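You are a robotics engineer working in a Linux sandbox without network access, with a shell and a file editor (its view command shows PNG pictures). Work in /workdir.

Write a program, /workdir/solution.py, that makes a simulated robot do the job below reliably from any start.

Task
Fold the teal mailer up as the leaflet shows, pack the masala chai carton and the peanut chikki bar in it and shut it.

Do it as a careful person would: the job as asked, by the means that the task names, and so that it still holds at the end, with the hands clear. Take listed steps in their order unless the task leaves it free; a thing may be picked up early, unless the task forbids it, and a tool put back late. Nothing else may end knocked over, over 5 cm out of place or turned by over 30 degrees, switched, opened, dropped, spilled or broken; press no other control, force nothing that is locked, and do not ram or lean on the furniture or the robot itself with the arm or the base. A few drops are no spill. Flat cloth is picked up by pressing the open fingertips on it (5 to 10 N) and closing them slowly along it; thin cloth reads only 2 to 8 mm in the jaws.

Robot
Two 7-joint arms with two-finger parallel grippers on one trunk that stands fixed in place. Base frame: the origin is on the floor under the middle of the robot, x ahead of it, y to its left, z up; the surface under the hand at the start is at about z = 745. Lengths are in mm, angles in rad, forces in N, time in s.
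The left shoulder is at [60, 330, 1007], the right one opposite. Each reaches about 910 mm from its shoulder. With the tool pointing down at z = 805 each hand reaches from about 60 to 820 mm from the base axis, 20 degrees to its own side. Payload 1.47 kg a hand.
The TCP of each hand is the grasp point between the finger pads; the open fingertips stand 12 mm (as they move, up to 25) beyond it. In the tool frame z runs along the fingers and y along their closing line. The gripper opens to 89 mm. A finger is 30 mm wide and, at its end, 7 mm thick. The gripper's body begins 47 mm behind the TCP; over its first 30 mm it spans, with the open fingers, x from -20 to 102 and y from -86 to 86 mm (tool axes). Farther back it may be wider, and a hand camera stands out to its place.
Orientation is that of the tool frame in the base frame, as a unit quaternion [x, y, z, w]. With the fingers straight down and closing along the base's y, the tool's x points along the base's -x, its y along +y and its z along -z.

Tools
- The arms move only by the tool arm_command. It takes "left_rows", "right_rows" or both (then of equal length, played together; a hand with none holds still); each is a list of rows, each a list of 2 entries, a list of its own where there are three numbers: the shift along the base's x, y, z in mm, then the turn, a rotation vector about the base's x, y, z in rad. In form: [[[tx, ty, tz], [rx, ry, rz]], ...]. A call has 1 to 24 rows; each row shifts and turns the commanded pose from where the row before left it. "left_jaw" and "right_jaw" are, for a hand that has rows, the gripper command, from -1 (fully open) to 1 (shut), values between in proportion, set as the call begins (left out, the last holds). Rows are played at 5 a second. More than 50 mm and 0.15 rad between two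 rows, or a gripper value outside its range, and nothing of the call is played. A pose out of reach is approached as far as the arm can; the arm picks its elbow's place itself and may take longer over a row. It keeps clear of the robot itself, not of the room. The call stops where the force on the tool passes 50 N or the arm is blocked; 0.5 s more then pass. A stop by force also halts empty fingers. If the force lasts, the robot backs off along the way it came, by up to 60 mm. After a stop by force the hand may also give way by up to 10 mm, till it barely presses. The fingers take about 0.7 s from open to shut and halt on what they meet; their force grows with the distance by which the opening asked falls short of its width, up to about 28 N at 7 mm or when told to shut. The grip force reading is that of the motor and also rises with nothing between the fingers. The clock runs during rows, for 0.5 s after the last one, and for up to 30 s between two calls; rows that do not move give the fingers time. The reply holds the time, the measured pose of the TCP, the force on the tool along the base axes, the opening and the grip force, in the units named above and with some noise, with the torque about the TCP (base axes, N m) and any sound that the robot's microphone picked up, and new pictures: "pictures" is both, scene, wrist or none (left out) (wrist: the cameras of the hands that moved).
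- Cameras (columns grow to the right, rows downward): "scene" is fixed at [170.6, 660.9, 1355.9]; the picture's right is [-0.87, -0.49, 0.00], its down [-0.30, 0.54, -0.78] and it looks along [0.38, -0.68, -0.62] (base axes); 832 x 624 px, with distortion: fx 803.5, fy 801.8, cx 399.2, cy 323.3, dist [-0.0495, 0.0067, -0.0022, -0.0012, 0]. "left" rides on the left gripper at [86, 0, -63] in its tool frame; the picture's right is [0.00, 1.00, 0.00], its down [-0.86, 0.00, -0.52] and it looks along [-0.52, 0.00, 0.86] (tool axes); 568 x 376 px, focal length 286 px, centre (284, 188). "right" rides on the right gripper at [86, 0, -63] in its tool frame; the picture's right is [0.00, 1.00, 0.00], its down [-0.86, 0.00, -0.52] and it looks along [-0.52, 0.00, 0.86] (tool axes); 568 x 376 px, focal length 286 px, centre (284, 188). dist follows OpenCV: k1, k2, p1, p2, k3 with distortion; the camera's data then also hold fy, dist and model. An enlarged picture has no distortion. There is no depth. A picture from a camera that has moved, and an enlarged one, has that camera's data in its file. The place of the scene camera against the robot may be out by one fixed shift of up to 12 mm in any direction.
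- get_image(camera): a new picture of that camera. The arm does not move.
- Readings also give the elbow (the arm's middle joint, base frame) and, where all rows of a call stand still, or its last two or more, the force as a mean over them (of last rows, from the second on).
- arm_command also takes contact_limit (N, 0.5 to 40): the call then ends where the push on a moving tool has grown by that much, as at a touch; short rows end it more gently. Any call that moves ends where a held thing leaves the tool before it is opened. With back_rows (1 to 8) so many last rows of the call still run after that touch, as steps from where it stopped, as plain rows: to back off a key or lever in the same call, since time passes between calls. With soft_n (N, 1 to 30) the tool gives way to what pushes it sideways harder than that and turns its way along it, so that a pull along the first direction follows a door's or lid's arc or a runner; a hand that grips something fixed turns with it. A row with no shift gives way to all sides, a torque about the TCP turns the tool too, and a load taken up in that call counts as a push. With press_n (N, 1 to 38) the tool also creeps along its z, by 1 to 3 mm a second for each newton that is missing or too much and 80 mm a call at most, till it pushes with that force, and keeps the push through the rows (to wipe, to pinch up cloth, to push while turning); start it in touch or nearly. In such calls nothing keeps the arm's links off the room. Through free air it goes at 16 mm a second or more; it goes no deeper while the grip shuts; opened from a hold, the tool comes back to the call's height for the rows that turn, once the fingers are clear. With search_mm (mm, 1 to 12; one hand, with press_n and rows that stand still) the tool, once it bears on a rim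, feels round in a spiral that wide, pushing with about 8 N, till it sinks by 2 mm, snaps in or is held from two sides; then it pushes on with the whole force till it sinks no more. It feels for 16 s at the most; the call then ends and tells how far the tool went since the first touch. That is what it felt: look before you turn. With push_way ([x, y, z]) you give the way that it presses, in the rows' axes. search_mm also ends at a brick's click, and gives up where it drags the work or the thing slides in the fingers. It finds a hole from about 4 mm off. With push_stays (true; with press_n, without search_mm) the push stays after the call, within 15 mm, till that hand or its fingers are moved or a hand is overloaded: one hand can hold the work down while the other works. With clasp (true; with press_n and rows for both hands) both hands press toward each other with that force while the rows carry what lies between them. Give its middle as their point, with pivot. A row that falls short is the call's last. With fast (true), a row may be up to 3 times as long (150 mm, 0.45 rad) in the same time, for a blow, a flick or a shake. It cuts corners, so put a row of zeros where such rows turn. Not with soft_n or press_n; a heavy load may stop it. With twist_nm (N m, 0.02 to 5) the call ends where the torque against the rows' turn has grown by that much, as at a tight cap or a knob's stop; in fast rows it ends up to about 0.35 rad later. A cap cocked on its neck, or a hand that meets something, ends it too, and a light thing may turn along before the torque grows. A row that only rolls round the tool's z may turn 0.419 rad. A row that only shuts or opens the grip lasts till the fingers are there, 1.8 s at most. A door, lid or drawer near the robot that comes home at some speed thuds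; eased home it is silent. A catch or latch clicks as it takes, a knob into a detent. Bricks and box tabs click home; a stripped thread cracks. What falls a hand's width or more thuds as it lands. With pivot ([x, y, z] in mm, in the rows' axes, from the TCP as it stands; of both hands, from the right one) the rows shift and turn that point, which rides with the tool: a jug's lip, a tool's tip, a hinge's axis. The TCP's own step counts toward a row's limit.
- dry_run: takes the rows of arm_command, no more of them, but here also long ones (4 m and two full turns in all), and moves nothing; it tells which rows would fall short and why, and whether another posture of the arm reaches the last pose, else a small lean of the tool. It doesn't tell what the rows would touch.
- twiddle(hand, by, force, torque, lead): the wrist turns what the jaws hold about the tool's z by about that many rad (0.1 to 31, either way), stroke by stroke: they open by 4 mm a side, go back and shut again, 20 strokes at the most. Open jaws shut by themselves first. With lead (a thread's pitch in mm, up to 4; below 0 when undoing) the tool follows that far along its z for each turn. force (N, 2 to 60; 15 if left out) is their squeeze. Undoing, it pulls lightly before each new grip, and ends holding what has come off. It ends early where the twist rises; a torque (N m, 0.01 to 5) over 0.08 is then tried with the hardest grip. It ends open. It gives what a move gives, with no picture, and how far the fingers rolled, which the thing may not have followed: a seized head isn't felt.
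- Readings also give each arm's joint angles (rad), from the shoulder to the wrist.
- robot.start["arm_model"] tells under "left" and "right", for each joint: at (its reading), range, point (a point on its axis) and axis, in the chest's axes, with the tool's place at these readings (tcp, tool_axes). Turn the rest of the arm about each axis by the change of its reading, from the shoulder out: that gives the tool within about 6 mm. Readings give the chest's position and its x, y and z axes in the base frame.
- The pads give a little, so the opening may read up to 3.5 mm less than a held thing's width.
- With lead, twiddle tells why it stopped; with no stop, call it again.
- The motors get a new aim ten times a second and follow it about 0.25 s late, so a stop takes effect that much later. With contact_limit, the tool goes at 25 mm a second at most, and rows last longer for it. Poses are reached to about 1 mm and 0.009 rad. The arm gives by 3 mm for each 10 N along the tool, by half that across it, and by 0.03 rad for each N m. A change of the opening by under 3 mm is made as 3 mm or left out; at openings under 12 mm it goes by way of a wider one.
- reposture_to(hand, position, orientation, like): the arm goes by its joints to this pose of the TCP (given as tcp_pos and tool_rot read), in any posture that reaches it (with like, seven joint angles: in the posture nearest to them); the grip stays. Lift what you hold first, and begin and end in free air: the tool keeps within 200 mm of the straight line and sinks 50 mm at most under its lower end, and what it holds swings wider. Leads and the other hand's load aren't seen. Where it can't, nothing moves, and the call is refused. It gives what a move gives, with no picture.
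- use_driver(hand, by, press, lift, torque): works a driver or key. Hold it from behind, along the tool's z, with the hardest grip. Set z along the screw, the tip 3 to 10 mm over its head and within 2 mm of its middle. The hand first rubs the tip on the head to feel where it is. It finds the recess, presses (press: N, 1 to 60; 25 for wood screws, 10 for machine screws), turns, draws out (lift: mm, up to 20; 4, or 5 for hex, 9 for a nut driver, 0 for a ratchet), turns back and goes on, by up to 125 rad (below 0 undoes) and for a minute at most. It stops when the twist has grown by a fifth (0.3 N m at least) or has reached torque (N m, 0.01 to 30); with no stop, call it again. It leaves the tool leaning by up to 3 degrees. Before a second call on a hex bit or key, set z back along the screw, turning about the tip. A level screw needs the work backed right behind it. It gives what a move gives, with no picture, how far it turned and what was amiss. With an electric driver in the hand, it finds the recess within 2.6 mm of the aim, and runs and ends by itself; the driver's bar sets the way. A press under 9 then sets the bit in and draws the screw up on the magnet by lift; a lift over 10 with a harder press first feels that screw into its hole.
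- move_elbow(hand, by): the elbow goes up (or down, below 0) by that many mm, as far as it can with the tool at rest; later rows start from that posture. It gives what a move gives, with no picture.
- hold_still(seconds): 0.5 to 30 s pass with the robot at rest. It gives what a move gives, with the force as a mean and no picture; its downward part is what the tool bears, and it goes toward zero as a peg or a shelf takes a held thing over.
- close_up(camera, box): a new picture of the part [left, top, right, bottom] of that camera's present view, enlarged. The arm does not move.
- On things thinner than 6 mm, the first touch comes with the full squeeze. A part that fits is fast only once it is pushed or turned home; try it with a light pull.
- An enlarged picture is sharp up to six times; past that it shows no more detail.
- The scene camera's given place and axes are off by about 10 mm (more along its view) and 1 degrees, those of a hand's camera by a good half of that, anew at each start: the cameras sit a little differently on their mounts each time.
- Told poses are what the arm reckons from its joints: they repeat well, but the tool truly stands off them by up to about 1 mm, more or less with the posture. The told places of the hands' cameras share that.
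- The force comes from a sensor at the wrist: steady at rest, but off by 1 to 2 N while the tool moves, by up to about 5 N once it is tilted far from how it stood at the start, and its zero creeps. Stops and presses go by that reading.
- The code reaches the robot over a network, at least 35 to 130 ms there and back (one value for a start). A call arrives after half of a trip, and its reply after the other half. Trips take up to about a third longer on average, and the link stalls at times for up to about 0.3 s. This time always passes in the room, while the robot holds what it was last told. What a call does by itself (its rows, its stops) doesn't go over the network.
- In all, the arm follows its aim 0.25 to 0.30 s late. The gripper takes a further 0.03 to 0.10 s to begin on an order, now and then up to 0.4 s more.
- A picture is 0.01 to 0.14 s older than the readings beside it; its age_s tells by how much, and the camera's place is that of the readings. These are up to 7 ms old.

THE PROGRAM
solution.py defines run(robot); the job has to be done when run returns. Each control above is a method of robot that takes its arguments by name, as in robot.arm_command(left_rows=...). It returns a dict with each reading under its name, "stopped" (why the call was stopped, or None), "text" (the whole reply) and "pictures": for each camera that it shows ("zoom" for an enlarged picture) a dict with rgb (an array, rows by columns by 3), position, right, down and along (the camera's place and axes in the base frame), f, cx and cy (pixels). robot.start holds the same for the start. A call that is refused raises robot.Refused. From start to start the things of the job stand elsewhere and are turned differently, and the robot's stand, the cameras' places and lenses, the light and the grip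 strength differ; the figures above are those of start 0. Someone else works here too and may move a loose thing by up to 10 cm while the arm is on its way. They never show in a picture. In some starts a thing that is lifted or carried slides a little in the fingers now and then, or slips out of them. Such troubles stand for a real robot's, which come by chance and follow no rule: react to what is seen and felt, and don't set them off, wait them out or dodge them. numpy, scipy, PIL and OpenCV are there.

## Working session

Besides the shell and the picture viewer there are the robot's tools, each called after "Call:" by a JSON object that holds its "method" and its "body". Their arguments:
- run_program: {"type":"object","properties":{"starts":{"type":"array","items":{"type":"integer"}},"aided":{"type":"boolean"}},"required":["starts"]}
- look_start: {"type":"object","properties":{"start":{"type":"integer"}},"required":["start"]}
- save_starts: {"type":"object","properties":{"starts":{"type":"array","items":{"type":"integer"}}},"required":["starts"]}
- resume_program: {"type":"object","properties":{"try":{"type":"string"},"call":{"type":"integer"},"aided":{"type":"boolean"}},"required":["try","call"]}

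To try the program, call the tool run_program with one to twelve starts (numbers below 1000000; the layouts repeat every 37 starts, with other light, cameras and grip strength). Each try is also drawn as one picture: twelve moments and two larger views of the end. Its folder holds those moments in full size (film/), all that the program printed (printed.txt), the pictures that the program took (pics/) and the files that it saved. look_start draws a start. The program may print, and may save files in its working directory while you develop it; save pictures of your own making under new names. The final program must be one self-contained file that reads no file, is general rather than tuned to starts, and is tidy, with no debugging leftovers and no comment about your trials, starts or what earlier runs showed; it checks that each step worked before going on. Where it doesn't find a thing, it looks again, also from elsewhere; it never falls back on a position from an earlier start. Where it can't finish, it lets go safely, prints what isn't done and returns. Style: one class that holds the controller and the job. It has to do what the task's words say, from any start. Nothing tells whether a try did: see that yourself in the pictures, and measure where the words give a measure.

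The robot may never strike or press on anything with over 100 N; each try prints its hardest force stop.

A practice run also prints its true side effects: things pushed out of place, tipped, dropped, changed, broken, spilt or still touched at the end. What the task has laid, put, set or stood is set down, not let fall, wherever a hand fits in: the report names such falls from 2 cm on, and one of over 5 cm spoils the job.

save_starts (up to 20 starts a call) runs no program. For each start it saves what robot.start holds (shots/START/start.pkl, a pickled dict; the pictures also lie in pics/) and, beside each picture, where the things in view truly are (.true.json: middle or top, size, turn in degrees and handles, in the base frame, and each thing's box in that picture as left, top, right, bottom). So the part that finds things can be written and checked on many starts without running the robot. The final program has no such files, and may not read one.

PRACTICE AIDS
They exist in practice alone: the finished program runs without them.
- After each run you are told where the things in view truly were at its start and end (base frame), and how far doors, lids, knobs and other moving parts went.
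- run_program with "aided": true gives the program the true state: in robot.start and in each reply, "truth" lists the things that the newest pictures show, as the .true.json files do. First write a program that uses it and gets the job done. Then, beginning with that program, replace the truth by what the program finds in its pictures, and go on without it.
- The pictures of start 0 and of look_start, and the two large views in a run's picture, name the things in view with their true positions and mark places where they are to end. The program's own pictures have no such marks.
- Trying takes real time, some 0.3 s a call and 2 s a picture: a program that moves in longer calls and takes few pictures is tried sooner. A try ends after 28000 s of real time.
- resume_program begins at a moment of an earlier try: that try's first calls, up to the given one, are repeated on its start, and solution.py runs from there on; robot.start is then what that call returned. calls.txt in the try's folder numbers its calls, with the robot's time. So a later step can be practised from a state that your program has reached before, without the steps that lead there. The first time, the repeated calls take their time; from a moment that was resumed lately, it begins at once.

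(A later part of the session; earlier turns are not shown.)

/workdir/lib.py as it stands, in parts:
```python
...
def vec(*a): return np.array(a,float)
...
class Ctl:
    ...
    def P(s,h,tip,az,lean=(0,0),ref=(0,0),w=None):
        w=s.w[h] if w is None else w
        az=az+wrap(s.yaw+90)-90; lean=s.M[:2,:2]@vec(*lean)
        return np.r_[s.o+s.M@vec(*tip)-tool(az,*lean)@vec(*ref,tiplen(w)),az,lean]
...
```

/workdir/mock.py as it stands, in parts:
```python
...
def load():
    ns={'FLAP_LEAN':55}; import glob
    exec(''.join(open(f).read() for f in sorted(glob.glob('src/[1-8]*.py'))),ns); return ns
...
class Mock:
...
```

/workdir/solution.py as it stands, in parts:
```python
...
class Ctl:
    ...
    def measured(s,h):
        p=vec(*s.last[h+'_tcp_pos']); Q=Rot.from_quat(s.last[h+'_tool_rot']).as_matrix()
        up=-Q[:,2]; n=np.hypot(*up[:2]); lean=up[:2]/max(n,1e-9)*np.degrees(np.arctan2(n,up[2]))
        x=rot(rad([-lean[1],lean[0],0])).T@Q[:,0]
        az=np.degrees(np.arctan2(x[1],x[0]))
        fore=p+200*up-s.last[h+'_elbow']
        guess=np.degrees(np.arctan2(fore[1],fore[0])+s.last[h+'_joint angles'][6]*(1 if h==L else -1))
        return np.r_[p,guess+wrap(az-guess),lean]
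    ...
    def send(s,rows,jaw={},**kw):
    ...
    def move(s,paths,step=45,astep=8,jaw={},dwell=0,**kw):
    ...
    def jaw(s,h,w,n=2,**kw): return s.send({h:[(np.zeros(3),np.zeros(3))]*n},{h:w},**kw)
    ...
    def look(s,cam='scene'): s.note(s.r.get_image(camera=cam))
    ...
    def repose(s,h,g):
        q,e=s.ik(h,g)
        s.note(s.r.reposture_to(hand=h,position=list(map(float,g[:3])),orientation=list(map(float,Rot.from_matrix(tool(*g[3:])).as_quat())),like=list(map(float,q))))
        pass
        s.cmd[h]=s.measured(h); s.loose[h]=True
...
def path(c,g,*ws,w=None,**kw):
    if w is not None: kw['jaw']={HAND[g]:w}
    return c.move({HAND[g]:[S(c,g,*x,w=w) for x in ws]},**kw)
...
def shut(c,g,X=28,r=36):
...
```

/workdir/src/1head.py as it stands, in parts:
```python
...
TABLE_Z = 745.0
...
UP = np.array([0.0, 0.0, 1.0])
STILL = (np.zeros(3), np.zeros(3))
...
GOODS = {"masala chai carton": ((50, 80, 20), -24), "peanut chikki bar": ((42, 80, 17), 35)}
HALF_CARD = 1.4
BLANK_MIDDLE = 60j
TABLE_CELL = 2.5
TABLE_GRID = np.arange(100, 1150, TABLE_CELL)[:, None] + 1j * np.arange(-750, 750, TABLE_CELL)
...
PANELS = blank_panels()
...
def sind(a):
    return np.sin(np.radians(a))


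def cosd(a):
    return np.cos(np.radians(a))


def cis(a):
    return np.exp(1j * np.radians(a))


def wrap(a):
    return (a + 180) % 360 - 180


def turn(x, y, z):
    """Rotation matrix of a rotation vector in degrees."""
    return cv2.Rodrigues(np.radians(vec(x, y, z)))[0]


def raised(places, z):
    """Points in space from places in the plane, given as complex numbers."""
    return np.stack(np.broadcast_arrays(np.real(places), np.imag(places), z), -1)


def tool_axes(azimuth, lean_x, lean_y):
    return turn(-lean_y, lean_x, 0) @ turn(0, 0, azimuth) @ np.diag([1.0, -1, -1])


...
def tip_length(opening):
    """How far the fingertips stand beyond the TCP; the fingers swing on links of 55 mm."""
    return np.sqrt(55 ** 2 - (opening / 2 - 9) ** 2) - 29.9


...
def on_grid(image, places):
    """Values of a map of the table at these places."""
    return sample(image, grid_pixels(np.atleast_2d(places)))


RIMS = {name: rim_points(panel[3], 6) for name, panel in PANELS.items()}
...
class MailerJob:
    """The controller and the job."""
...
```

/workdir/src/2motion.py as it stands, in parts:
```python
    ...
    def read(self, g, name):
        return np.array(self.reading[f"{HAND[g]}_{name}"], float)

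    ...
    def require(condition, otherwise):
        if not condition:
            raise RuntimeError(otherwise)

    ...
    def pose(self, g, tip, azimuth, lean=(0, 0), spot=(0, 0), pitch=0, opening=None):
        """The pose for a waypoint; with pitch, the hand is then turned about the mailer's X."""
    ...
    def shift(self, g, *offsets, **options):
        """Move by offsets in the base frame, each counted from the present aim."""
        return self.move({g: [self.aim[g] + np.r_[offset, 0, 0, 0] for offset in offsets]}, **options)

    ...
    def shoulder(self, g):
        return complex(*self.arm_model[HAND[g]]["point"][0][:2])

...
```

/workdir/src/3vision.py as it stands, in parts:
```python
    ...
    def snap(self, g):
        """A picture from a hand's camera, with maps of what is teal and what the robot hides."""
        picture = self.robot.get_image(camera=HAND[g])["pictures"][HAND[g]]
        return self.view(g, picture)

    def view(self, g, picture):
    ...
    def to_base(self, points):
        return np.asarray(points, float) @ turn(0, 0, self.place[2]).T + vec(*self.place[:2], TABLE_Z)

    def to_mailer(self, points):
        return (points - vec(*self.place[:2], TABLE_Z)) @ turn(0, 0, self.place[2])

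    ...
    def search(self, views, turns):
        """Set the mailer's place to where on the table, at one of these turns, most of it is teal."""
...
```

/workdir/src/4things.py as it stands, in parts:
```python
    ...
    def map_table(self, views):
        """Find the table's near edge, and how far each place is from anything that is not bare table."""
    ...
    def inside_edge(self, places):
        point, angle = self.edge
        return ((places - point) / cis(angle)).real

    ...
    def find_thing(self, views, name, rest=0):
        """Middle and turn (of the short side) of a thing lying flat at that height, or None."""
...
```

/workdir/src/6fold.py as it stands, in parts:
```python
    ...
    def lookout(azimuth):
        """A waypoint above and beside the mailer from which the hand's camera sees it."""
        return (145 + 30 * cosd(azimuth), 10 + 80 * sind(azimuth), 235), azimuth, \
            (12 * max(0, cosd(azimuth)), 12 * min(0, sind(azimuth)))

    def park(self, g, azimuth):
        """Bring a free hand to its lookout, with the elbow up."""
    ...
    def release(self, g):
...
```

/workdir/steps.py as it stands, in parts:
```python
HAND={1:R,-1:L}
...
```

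```bash
cd /workdir; cat > t2.py <<'EOF'
from mock import *
import json
out={}
for n in range(37):
    st=pickle.load(open(f'shots/{n}/start.pkl','rb')); T={}
    for c in ('scene','left','right'):
        for t in json.load(open(f'shots/{n}/pics/000_{c}.true.json'))['things']: T[t['name']]=t
    j=MailerJob(types.SimpleNamespace(start=st)); m=T['teal mailer']; P=vec(*m['centre'][:2],m['yaw']); j.place=P.copy()
    V=[j.view(g,st['pictures'][HAND[g]]) for g in HAND]; j.map_table(V); e1=j.edge
    p=dict(st['pictures']['scene']); K=np.array([[p['f'],0,p['cx']],[0,p['fy'],p['cy']],[0,0,1]]); p['rgb']=cv2.undistort(p['rgb'],K,np.array(p['dist']))
    j.clear_part=lambda v:np.ones(v['rgb'].shape[:2],np.float32); v=j.view(1,p)
    for _ in range(3):
        j.place=P.copy(); j.fit([v]); v['position']=v['position']+np.r_[(P-j.place)[:2],0]
    j.place=P.copy(); j.map_table([v]); e2=j.edge; j.map_table(V+[v]); e=j.edge
    f=lambda e:(round((e[0]+1j*cis(e[1])*(P[1]-e[0].imag)/cosd(e[1])).real),float(e[1]))
    goods={k:vec(*T[k]['centre'][:2],T[k]['yaw']) for k in GOODS}
    out[n]=dict(place=P,edge=e,goods=goods,room=j.room)
    c=complex(*P[:2])+cis(P[2])*60j; b=c-cis(e[1])*(j.inside_edge(c)-80)
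    print(n,f(e1),f(e2),f(e),'square at',round(b.real),round(b.imag))
pickle.dump(out,open('layouts.pkl','wb'))
EOF
python3 t2.py | paste - -
```

```text
0 (330, -0.5) (330, 0.5) (331, 0.0) square at 411 48	1 (378, -4.0) (384, -4.0) (380, -4.0) square at 460 23
2 (384, 12.5) (386, 12.5) (386, 12.5) square at 477 59	3 (291, 15.0) (285, 15.0) (285, 15.0) square at 373 100
4 (374, 2.0) (374, 2.0) (374, 2.0) square at 454 -38	5 (348, 12.0) (353, 11.5) (351, 11.5) square at 427 110
6 (362, -9.0) (362, -9.0) (362, -9.0) square at 436 -199	7 (422, 6.0) (422, 6.0) (422, 6.0) square at 503 62
8 (383, -11.0) (494, 2.5) (385, -11.0) square at 472 -112	9 (455, 17.0) (305, 13.5) (305, 13.5) square at 407 173
10 (335, -7.5) (171, -1.0) (171, -1.0) square at 252 -86	11 (325, -13.0) (316, -14.5) (316, -14.5) square at 402 -4
12 (394, 34.0) (317, 1.5) (317, 1.5) square at 398 -73	13 (349, 13.0) (346, 13.0) (347, 13.0) square at 436 107
14 (404, -12.0) (402, -12.5) (404, -12.0) square at 505 -119	15 (420, 9.5) (285, -16.5) (285, -16.5) square at 374 -170
16 (368, 8.0) (370, 8.0) (368, 8.0) square at 454 51	17 (409, 9.0) (413, 7.5) (411, 8.5) square at 496 -11
18 (393, -12.0) (397, -13.5) (396, -13.0) square at 487 -175	19 (447, -8.5) (450, -9.0) (449, -9.0) square at 529 -127
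20 (404, 4.5) (399, 5.0) (402, 5.0) square at 482 140	21 (415, 6.5) (410, 7.5) (412, 7.0) square at 491 186
22 (328, 8.5) (319, 8.0) (325, 9.0) square at 406 21	23 (383, 0.5) (387, -1.0) (387, -0.5) square at 468 9
24 (347, -17.0) (295, 5.5) (295, 5.5) square at 374 150	25 (340, 13.0) (190, -0.5) (190, -0.5) square at 271 154
26 (449, -5.0) (450, -4.5) (450, -5.0) square at 533 -70	27 (228, -37.0) (284, 12.5) (284, 12.5) square at 362 28
28 (430, -9.0) (427, -10.5) (429, -10.0) square at 514 -127	29 (353, -38.5) (330, 7.0) (335, 8.5) square at 415 133
30 (408, 1.0) (406, 1.5) (406, 1.0) square at 487 68	31 (439, 1.0) (438, 1.0) (439, 1.0) square at 520 44
32 (423, -15.5) (418, -13.5) (418, -13.5) square at 502 -117	33 (371, 0.0) (362, 0.5) (367, -1.0) square at 448 -81
34 (400, 8.0) (397, 8.5) (398, 8.5) square at 478 54	35 (330, -6.0) (182, 0.5) (182, 0.5) square at 261 42
36 (377, 5.0) (380, 4.5) (377, 5.0) square at 458 158	
```

```bash
cd /workdir; cat > t3.py <<'EOF'
from mock import *
L=pickle.load(open('layouts.pkl','rb'))
for n,(x,a) in {10:(335,-7.5),25:(305,13),35:(330,-6)}.items(): L[n]['edge']=(complex(x,L[n]['place'][1]),a)
pickle.dump(L,open('layouts.pkl','wb'))
from multiprocessing import Pool
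A=[]
for n,l in L.items():
    P,e=l['place'],l['edge']; c=complex(*P[:2])+cis(P[2])*60j; b=c-cis(e[1])*(((c-e[0])/cis(e[1])).real-75)
    A.append((round(b.real),round(b.imag),round(e[1]),1 if b.imag+8*e[1]<0 else -1))
with Pool(2) as p:
    for n,r in enumerate(p.imap(show,A)):
        if ':' in r or '^' in r: print(n,r)
EOF
python3 t3.py
```

```text
3 (368, 99, 15, -1) fearL:15 | fearL^874
5 (422, 109, 12, -1) tuckR:4 | 
6 (431, -198, -9, 1)  | frontR^947
8 (467, -111, -11, 1) bearL:7 fearL:7 | 
15 (369, -169, -16, 1) fearR:15 | fearR^871 flapR^899
18 (483, -174, -13, 1) lidL:59 tuckL:144 | 
19 (524, -127, -9, 1) lidL:16 | 
21 (486, 185, 7, -1) lidR:23 | 
22 (401, 20, 9, -1) bearL:19 | 
25 (386, 126, 13, -1) tuckR:3 | fearL^870
28 (509, -126, -10, 1) lidL:65 tuckL:157 | 
29 (410, 132, 8, -1) tuckR:4 | 
31 (515, 44, 1, -1) fearR:7 | 
34 (473, 54, 8, -1) tuckR:4 | 
```

```bash
cd /workdir; sed -i 's/^BLANK_MIDDLE = 60j/BLANK_MIDDLE = 60j\nFLAP_LEAN = 55/' src/1head.py
cat > src/5arrange.py <<'EOF'
    # ------------------------------------------------------------------ surveying and placing the blank

    def survey(self):
        """Look at the table from all sides; the flat blank also serves to calibrate the cameras."""
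        def visit(poses):
            self.move({g: [pose] for g, pose in poses.items()}, turn_step=22, dwell=1)
            return [self.snap(g) for g in HAND]

        self.move({g: [np.r_[self.aim[g][:2], 1110, self.aim[g][3:]]] for g in HAND}, jaws={1: 0, -1: 0})
        stations = [{g: vec(x, -g * y, 1100, g * azimuth, 0, 0) for g in HAND}
                    for x, y, azimuth in [(400, 170, 165), (540, 240, 90), (620, 170, 0), (560, 260, -90)]]
        for g in sorted(HAND, key=lambda g: g * self.aim[g][1], reverse=True):
            self.repose(g, stations[0][g])
        views = [view for poses in stations for view in visit(poses)]
        self.search(views, range(0, 360, 4))
        self.require(self.fit(views, calibrate=True), "the flat mailer cannot be made out")
        middle = self.blank_middle(self.place)
        views += visit({g: vec(min(middle.real, 600) - 30, np.clip(middle.imag, -150, 150) - g * 150, 950, -g * 60, 0, 0)
                        for g in HAND})
        calibration = self.mount
        if not self.fit(views, calibrate=True):
            self.mount = calibration
        self.map_table(views)
        for name in GOODS:
            self.goods[name] = self.find_thing(views, name)
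            self.require(self.goods[name] is not None, f"the {name} cannot be made out")

    @staticmethod
    def blank_middle(place):
        return complex(*place[:2]) + cis(place[2]) * BLANK_MIDDLE

    def crowding(self, start, start_turn, end, end_turn):
        """For each slide of the blank's middle and turn, how deep it would cut into other things."""
        start, start_turn, end, end_turn = np.broadcast_arrays(start, start_turn, end, end_turn)
        depth = 3 * np.maximum(0, 8 - self.room)
        for name, spot in self.goods.items():
            local = (TABLE_GRID - complex(*spot[:2])) / cis(spot[2])
            width, length, _ = GOODS[name][0]
            depth += np.maximum(0, 8 - np.maximum(abs(local.real) - width / 2, abs(local.imag) - length / 2))
        rim = np.concatenate([points[::3] for points, _ in RIMS.values()]) - BLANK_MIDDLE
        total = 0
        for part in np.linspace(0.1, 1, 10):
            middles, turns = start + part * (end - start), start_turn + part * (end_turn - start_turn)
            total += on_grid(depth, middles.reshape(-1, 1) + cis(turns.reshape(-1, 1)) * rim).max(1) ** 2
        return np.sqrt(total).reshape(start.shape)

    def next_slide(self):
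        """The middle and turn to slide the blank to next, on a free way to the table's edge,
        where it should lie square, near the robot's middle and with its front wall overhanging."""
        middle, now = self.blank_middle(self.place), self.place[2]
        point, angle = self.edge
        skews = np.arange(-12, 13, 4)
        turns = now + wrap(angle - 90 - now) + skews
        fronts = point + 1j * cis(angle) * np.arange(-195, 196, 15)[:, None]
        goals = fronts + cis(turns) * (BLANK_MIDDLE + 76j)
        cost = (fronts.imag / 70) ** 2 + 0.3 * abs(skews) + 0.01 * abs(goals - middle)
        direct = cost + self.crowding(middle, now, goals, turns) + 1000 * (abs(turns - now) > 50)
        offsets = np.arange(-80, 81, 20)
        vias = (middle + offsets[:, None] + 1j * offsets).reshape(-1, 1, 1)
        detour = cost + 4 + np.maximum(0, 130 - self.inside_edge(vias)) + 0.01 * abs(vias - middle)
        first = now + (turns - now) / np.ceil(abs(turns - now) / 50 + 1e-9)
        detour += self.crowding(middle, now, vias, first) + self.crowding(vias, first, vias, turns)
        detour += self.crowding(vias, turns, goals, turns)
        self.plan = direct.min(), detour.min()  #DEV
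        if direct.min() <= detour.min():
            i, k = np.unravel_index(direct.argmin(), direct.shape)
            return goals[i, k], turns[k]
        via, _, k = np.unravel_index(detour.argmin(), detour.shape)
        return vias.flat[via], first[k]

    def slide_blank(self, goal, goal_turn):
        """Press on the flat blank with both hands, far apart, and slide and turn it."""
        middles = np.linspace(self.blank_middle(self.place), goal, 13)
        turns = np.linspace(self.place[2], goal_turn, 13)
        spots = [x + 1j * y for x in range(-200, 201, 10) for y in range(-100, 271, 10) if any(
            cv2.pointPolygonTest(np.float32(panel[3]), (x, y), True) >= 18 for panel in PANELS.values())]
        ways = middles + cis(turns) * (np.array(spots)[:, None] - BLANK_MIDDLE)
        off_table = np.maximum(0, 30 - self.inside_edge(ways)).max(1)
        tracks = {}
        for g in HAND:
            stretch = np.maximum(0, abs(ways - self.shoulder(g)) - 700).max(1)
            wanted = middles[6] * (1 - g * 150j / abs(middles[6]))
            way = ways[np.argmin(abs(ways[:, 6] - wanted) + 5 * (off_table + stretch))]
            inward = self.shoulder(g) - way[6]
            lean = -8j * g + np.clip((abs(inward) - 560) / 12, 0, 14) * inward / abs(inward)
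            angles = [(a - turns[6], lean.real, lean.imag) for a in turns]
            tracks[g] = np.array([np.r_[raised(place, TABLE_Z + 10) - tip_length(0) * tool_axes(*tool)[:, 2], tool]
                                  for place, tool in zip(way, angles)])
        rise = np.r_[UP, 0, 0, 0]
        self.move({g: [track[0] + height * rise for height in (90, 60, 0)] for g, track in tracks.items()})
        self.send({g: [STILL] * 6 for g in HAND}, press_n=6, push_way=[0, 0, -1])
        self.move({g: list(self.aim[g] + track[1:] - track[0]) for g, track in tracks.items()},
                  step=14, press_n=6, push_way=[0, 0, -1])
        self.move({g: [self.aim[g] + 20 * rise, self.aim[g] + 70 * rise] for g in HAND})

    def arrange_blank(self, g):
        for _ in range(9):
            overhang = -self.inside_edge(complex(*self.to_base((25 * g, -119.5, 0))[:2]))
            goal, goal_turn = self.next_slide()
            if 28 < overhang < 62 and abs(goal - self.blank_middle(self.place)) < 50 and abs(goal_turn - self.place[2]) < 9:
                return
            self.release(-g)
            self.slide_blank(goal, goal_turn)
            self.look(g, 90)
        raise RuntimeError("the blank cannot be brought to the table's edge")

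EOF
cat > src/7pack.py <<'EOF'
    # ------------------------------------------------------------------ packing

    def over_thing(self, g, spot, height, opening):
        """The pose to take a thing by its long sides, with the camera on the freer end."""
        place = complex(*spot[:2])
        outward = place - self.shoulder(g)
        heading = np.angle(outward, deg=True)

        def freedom(azimuth):
            camera = place + 95 * cis(azimuth)
            tall = self.rim()[self.rim()[:, 2] > TABLE_Z + 70] @ [1, 1j, 0]
            room = np.clip(on_grid(self.room, camera).item(), -10, 40)
            return room + 2 * min(abs(tall - camera).min(), 70) - 4 * max(0, abs(azimuth - heading) - 160)

        azimuth = max(heading + wrap(spot[2] + vec(90, 270) - heading), key=freedom)
        lean = -np.clip((abs(outward) - 680) / 4, 0, 20) * outward / abs(outward)
        tool = azimuth, lean.real, lean.imag
        return np.r_[raised(place, TABLE_Z + height) - tip_length(opening) * tool_axes(*tool)[:, 2], tool]

    def in_box(self, spot):
        return (abs(self.to_mailer(vec(*spot[:2], 0))[:2]) < (90, 56)).all()

    def sight(self, g, name):
        """Where a thing lies on the table or in the box, as the hand's camera sees it now, or None."""
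        view = self.snap(g)
        spot = self.find_thing([view], name)
        if spot is not None and self.in_box(spot):
            spot = self.find_thing([view], name, 2 * HALF_CARD)
        return spot

    def seek(self, g, name):
        """Look for a thing from high over its last place and over the box."""
        views = []
        for x, y, _ in (self.goods[name], self.place):
            for azimuth in (90 * g, 0):
                self.repose(g, vec(min(x, 620), y, 1090, azimuth, 0, 0))
                views.append(self.snap(g))
        spot = self.find_thing(views, name)
        self.require(spot is not None, f"the {name} cannot be made out")
        return spot

    def pick(self, g, name):
        """Hover till the thing is seen where the hand expects it, then take it lightly."""
        width = GOODS[name][0][0]
        self.path(g, self.lookout(180)[:1] + (200,), opening=width + 24)
        self.repose(g, self.over_thing(g, self.goods[name], 260, width))
        for _ in range(4):
            self.move({g: [self.over_thing(g, self.goods[name], height, width) for height in (240, 110)]})
            spot = self.sight(g, name)
            steady = spot is not None and np.linalg.norm((spot - self.goods[name])[:2]) < 15
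            if not steady:
                self.shift(g, 150 * UP)
            self.goods[name] = self.seek(g, name) if spot is None else spot
            if steady:
                break
        self.require(steady, f"the {name} does not lie still")
        floor = 3 if self.in_box(spot) else 0
        self.move({g: [self.over_thing(g, spot, height, width) for height in (100, 90, 75 if floor else 28)]})
        slant = np.linalg.norm(self.aim[g][4:])
        touched = self.move({g: [self.over_thing(g, spot, floor + 4 + 0.4 * slant, width)]}, step=5, contact_limit=7)
        self.require(not touched or self.tip(g)[2] < floor + 13, f"the fingers did not get round the {name}")
        self.jaw(g, width - 4, 4)
        self.require(abs(self.read(g, "opening") - width - 0.5) < 3, f"the {name} is not in the fingers")

    def pack(self, name):
        """Carry a thing low over the table, lift it over the wall and set it down in the box."""
        (width, _, _), x = GOODS[name]
        g = 1 if x > 0 else -1
        self.park(-g, 255)
        self.look(g)
        self.pick(g, name)
        self.look(-g)
        here = self.tip(g)
        poses = [self.aim[g] + np.r_[height * UP, 0, 0, 0] for height in (12, 80 - here[2])]
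        if not self.in_box(self.goods[name]):
            beside = self.pose(g, (np.clip(here[0], 200, 240), min(here[1], 0), 80), 270)
            if here[1] > 0:
                poses.append(np.r_[self.pose(g, (max(here[0], 245), min(here[1], 110), 80), 270)[:3], poses[-1][3:]])
                poses.append(np.r_[self.pose(g, (245, -10, 80), 270)[:3], poses[-1][3], 0, 0])
            poses.append(beside)
        poses += [self.pose(g, (abs(x), -2, z), 270) for z in (80, 78)]
        self.move({g: poses}, carrying=True)
        self.require(self.read(g, "opening") > width - 2.5, f"the {name} slipped out of the fingers")
        self.sight(g, name)  #DEV
        self.path(g, ((abs(x), -2, 3), 270), step=5, contact_limit=4, carrying=True)
        self.jaw(g, width + 8)
        self.path(g, ((abs(x), -2, 100), 270), ((abs(x), -2, 125), 270))
        spot = self.sight(g, name)
        self.path(g, ((120, -40, 150), 270))
        self.require(spot is not None, f"the {name} is not seen in the box")
        self.goods[name] = spot
        off = self.to_mailer(vec(*spot[:2], 0))[:2] - (x, 2)
        self.require(abs(off).max() < 11 and abs(sind(spot[2] - self.place[2])) < 0.17, f"the {name} lies askew")

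EOF
cat > src/8job.py <<'EOF'
    # ------------------------------------------------------------------ the job

    def steps(self):
        """What each step is called, the folds it changes, its method and that method's arguments."""
        yield "finding the things", [], self.survey
        yield "sliding the blank to the table's edge", [], self.arrange_blank, self.nearer_hand()
        g = self.nearer_hand()
        yield "folding up the front wall", ["front"], self.fold_front, g
        yield "creasing the back wall", ["back"], self.crease_back, g
        yield "folding up the back wall", ["back"], self.fold_back, g
        for side in (g, -g):
            yield f"folding in the {HAND[side]} back ear", [("back ear", side)], self.fold_ear, side, 1
            yield f"folding in the {HAND[side]} front ear", [("front ear", side)], self.fold_ear, side, -1
        for side in (-g, g):
            yield f"rolling the {HAND[side]} side wall", [("outer", side)], self.fold_side, side
        for name in GOODS:
            yield f"packing the {name}", [], self.pack, name
        yield "folding the tuck flap", ["flap"], self.fold_flap, -g
        for side in (-g, g):
            yield f"folding the {HAND[side]} lid wing", [("wing", side)], self.fold_wing, side
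        yield "lowering the lid", ["lid"], self.lower_lid, g
        yield "tucking the lid in", ["lid", "flap"], self.tuck_lid, g

    def nearer_hand(self):
        lid = complex(*self.to_base((0, 200, 0))[:2])
        return min(HAND, key=lambda g: abs(lid - self.shoulder(g)))

    def let_go(self):
        """Free both hands and draw them back along their fingers."""
        for g in sorted(HAND, key=lambda g: g in self.holds):
            try:
                if g in self.holds:
                    self.release(g)
                else:
                    self.aim[g] = self.measured(g)
                    if self.read(g, "opening") > 1:
                        self.jaw(g, self.read(g, "opening") + 12)
                    back = -tool_axes(*self.aim[g][3:])[:, 2]
                    self.shift(g, 10 * back, np.clip(250 - self.tip(g)[2], 20, 110) * back)
            except (RuntimeError, self.robot.Refused) as trouble:
                print(f"Drawing back the {HAND[g]} hand: {trouble}.")

    def attempt(self, what, folds, method, *arguments):
        """Do one step; after trouble let go, look at what is there and try again."""
        self.in_work = folds
        for again in range(4):
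            try:
                if again and folds:
                    self.look(arguments[0], 0)
                method(*arguments)
                return True
            except (RuntimeError, self.robot.Refused) as trouble:
                print(f"Trouble in {what}: {trouble}.")
                self.let_go()
        return False

    def run(self):
        steps = self.steps()
        for step in steps:
            if not self.attempt(*step):
                print("Not done:", ", ".join([step[0]] + [later[0] for later in steps]) + ".")
                return
        self.let_go()
        print("The mailer is folded, packed and shut.")


def run(robot):
    MailerJob(robot).run()
EOF
cat > src/9dev.py <<'EOF'


import pickle, base64, zlib, sys, traceback
np.set_printoptions(precision=1, suppress=True, linewidth=200)
TN = {'front': 'front wall', 'back': 'back wall', 'lid': 'lid', 'flap': 'tuck flap'}
SH = {'front': 'F', 'back': 'B', 'lid': 'lid', 'flap': 'flap'}
for g_ in HAND:
    for k_, v_, s_ in [('front ear', 'front ear', 'fe'), ('back ear', 'back ear', 'be'), ('outer', 'outer wall', 'O'), ('top', 'wall top', 'T'), ('inner', 'inner wall', 'I'), ('wing', 'lid wing', 'w')]:
        TN[k_, g_] = HAND[g_] + ' ' + v_; SH[k_, g_] = HAND[g_][0] + s_
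KEEP = 'place folds mount opening aim aim_unsure holds goods clicks edge room in_work T hands'.split()
class Proxy:
    def __init__(s, r, n): s.r = r; s.n = n; s.T = {}; s.now = []; s.Refused = r.Refused; s.start = dict(r.start); s.start.setdefault('arm_model', RESUME and RESUME['arm_model'])
    def __getattr__(s, k):
        def f(**a):
            s.n += 1; r = getattr(s.r, k)(**a); s.now = [t['name'] for t in r.get('truth', [])]
            s.T.update({t['name']: t for t in r.get('truth', [])})
            x = [l[:200] for l in r['text'].split('\n') if not l.startswith(('clock', 'left_', 'right_', 'chest', 'stops so far')) and 'joints allow' not in l and 'as was asked' not in l]
            if x and k != 'get_image': log('   !', s.n, x)
            return r
        return f
def log(*a):
    with open('log.txt', 'a') as f: print(*a, file=f)
class Dev(MailerJob):
    hands = ()
    def state(s): return {k: getattr(s, k) for k in KEEP if hasattr(s, k)}
    def nearer_hand(s):
        s.nh = getattr(s, 'nh', 0) + 1
        if len(s.hands) < s.nh: s.hands += (super().nearer_hand(),)
        return s.hands[s.nh - 1]
    def note(s, r):
        super().note(r); f = sys._getframe(); names = []
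        while f: names.append((f.f_code.co_name, f.f_lineno)); f = f.f_back
        who = next(n for n in names if n[0] not in ('note', 'send', 'move', 'path', 'shift', 'jaw', 'press'))
        M = turn(0, 0, s.place[2])
        with open('moves.txt', 'a') as f: print(s.robot.n, r['clock'], *who, *[f"{HAND[g][0]}{s.tip(g)} F{s.read(g, 'wrist_force') @ M} w{s.read(g, 'opening')}" for g in HAND], file=f)
        with open('q.txt', 'a') as f: print(s.robot.n, *who, *[f"{s.read(g, 'joint angles')} {s.read(g, 'elbow').round()}" for g in HAND], file=f)
    def view(s, g, picture):
        st = s.state(); st.pop('room', 0)
        pickle.dump(dict(g=g, picture=picture, reading={k: v for k, v in s.reading.items() if k != 'pictures'}, state=st, T=s.robot.T, now=s.robot.now), open(f'v{s.robot.n:03d}.pkl', 'wb'))
        return super().view(g, picture)
    def track(s, views):
        ok = super().track(views); T = s.robot.T; m = T.get('teal mailer')
        tr = lambda k: T['teal mailer ' + TN[k]]['now'] if 'teal mailer ' + TN[k] in s.robot.now else np.nan
        log(' look', s.robot.n, HAND[views[0]['g']][0], 'ok' if ok else 'FAIL', f'{s.agreement:.2f}', s.doubt, s.place, 'err', m and np.r_[s.to_mailer(vec(*m['centre']))[:2], wrap(m['yaw'] - s.place[2]), m['tilt']],
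            *[f'{SH[k]}={s.folds[k]:.0f}/{tr(k):.0f}' for k in TN if k in s.in_work or k in ('front', 'back') or abs(s.folds[k] - tr(k)) > 5])
        return ok
    def sight(s, g, name):
        r = super().sight(g, name); t = s.robot.T.get(name)
        log(' sight', s.robot.n, r, s.fits, t and (t['centre'], t['yaw'] % 180, t['tilt'])); return r
    def next_slide(s):
        r = super().next_slide(); log(' plan', np.round(r), np.round(s.plan, 1), np.round(s.edge, 1)); return r
    def let_go(s):
        e = sys.exc_info()[1]
        if e:
            log('TROUBLE', s.robot.n, e); s.troubles = getattr(s, 'troubles', 0) + 1; s.robot.get_image(camera='scene')
            if s.troubles > MAXTROUBLE: raise StopIteration
        super().let_go()
    def attempt(s, what, *a):
        s.k = getattr(s, 'k', -1) + 1
        if RESUME and s.k < RESUME['k']: return True
        s.T = s.robot.T
        pickle.dump(dict(s.state(), k=s.k, n=s.robot.n, arm_model=s.arm_model), open(f's{s.k:02d}.pkl', 'wb'))
        log('STEP', s.k, what, 'call', s.robot.n, 't', s.reading['clock'])
        if s.k > LAST: raise StopIteration
        return super().attempt(what, *a)
def run(robot):
    j = Dev(Proxy(robot, RESUME['n'] if RESUME else 0))
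    if RESUME:
        j.__dict__.update({k: RESUME[k] for k in KEEP if k in RESUME}); j.robot.T = j.T
    try: j.run()
    except StopIteration: print('stopped at step', j.k)
    except Exception: print(traceback.format_exc()[-900:])
EOF
cat > build.py <<'EOF'
"""build.py final | build.py [last=N] [trouble=N] [from=runs/X/sNN.pkl]"""
import sys,glob,base64,zlib,pickle
a=dict(x.split('=') for x in sys.argv[1:] if '=' in x)
s=''.join(open(f).read() for f in sorted(glob.glob('src/[1-8]*.py')))
if 'final' in sys.argv: s=''.join(l for l in s.splitlines(True) if '#DEV' not in l)
else:
    s+=open('src/9dev.py').read()+f"LAST={a.get('last',99)}\nMAXTROUBLE={a.get('trouble',0)}\nRESUME=None\n"
    if 'from' in a:
        b=open(a['from'],'rb').read(); s+=f"RESUME=pickle.loads(zlib.decompress(base64.b64decode({base64.b64encode(zlib.compress(b))!r})))\n"; print('resume at call',pickle.loads(b)['n'])
compile(s,'solution.py','exec'); open('solution.py','w').write(s)
EOF
cat > t4.py <<'EOF'
from mock import *
import time
L=pickle.load(open('layouts.pkl','rb'))
for n,l in L.items():
    m=Mock(); j=m.j; j.place=l['place'].copy(); j.edge=l['edge']; j.goods=l['goods']
    far=max(430,j.inside_edge(j.rim()@[1,1j,0]).max()+10); j.room=np.float32(far-j.inside_edge(TABLE_GRID)); o=[]; t=time.time()
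    for g in HAND: j.repose(g,vec(500,-g*150,950,-g*60,0,0))
    for i in range(8):
        c,a=j.next_slide(); cr=j.crowding(j.blank_middle(j.place),j.place[2],c,a); j.slide_blank(c,a)
        p=c-cis(a)*60j; j.place=vec(p.real,p.imag,a); o.append(round(float(cr)))
        if j.plan[0]<=j.plan[1]: break
    g=j.nearer_hand(); l['goal']=(*j.place[:2].round().astype(int).tolist(),int(wrap(a+90)),g)
    print(n,o,l['goal'],int(wrap(a+90-j.edge[1])),[round(v[0]) for v in m.log.values() if v[0]>3] or '',end=' ; ')
print(time.time()-t)
pickle.dump(L,open('layouts.pkl','wb'))
EOF
python3 t4.py; python3 build.py trouble=0
```

```text
0 [0] (407, 18, 0, -1) 0  ; 1 [0] (455, 8, -4, 1) 0  ; 2 [0] (479, 29, 12, -1) 0  ; 3 [1] (365, 114, 15, -1) 0  ; 4 [0] (449, -8, 2, 1) 0  ; 5 [6, 0] (438, 36, 11, -1) 0  ; 6 [0, 0] (440, -154, -9, 1) 0  ; 7 [0] (504, 16, 6, -1) 0  ; 8 [0] (480, -52, -11, 1) 0  ; 9 [7, 6, 0, 0] (424, 84, 13, -1) 0  ; 10 [0, 0, 0] (426, -36, -7, 1) 0  ; 11 [0] (395, -18, -14, 1) 0  ; 12 [0] (392, -13, 1, 1) 0  ; 13 [0] (449, 33, 13, -1) 0  ; 14 [0, 0] (501, -118, -12, 1) 0  ; 15 [0] (400, -69, -16, 1) 0  ; 16 [0] (454, 20, 8, -1) 0  ; 17 [0] (490, 3, 8, -1) 0  ; 18 [0] (497, -116, -13, 1) 0  ; 19 [0] (525, -127, -9, 1) 0  ; 20 [0] (483, 80, 5, -1) 0  ; 21 [0] (498, 96, 7, -1) 0  ; 22 [0] (409, -24, 9, -1) 0  ; 23 [0] (463, -6, 0, 1) 0  ; 24 [0] (381, 30, 5, -1) 0  ; 25 [0] (406, 42, 13, -1) 0  ; 26 [2] (526, -94, -1, 1) 4  ; 27 [0, 0, 0] (362, 12, 12, -1) 0  ; 28 [0] (525, -38, -10, 1) 0  ; 29 [0] (426, 29, 8, -1) 0  ; 30 [0] (484, 8, 1, -1) 0  ; 31 [0] (516, 44, 1, -1) 0  ; 32 [0] (515, -44, -13, 1) 0  ; 33 [0] (443, -106, 3, 1) 4  ; 34 [0] (478, 24, 8, -1) 0  ; 35 [0] (406, 5, -6, 1) 0  ; 36 [0] (458, 112, 5, -1) 0  ; 0.9176182746887207
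```

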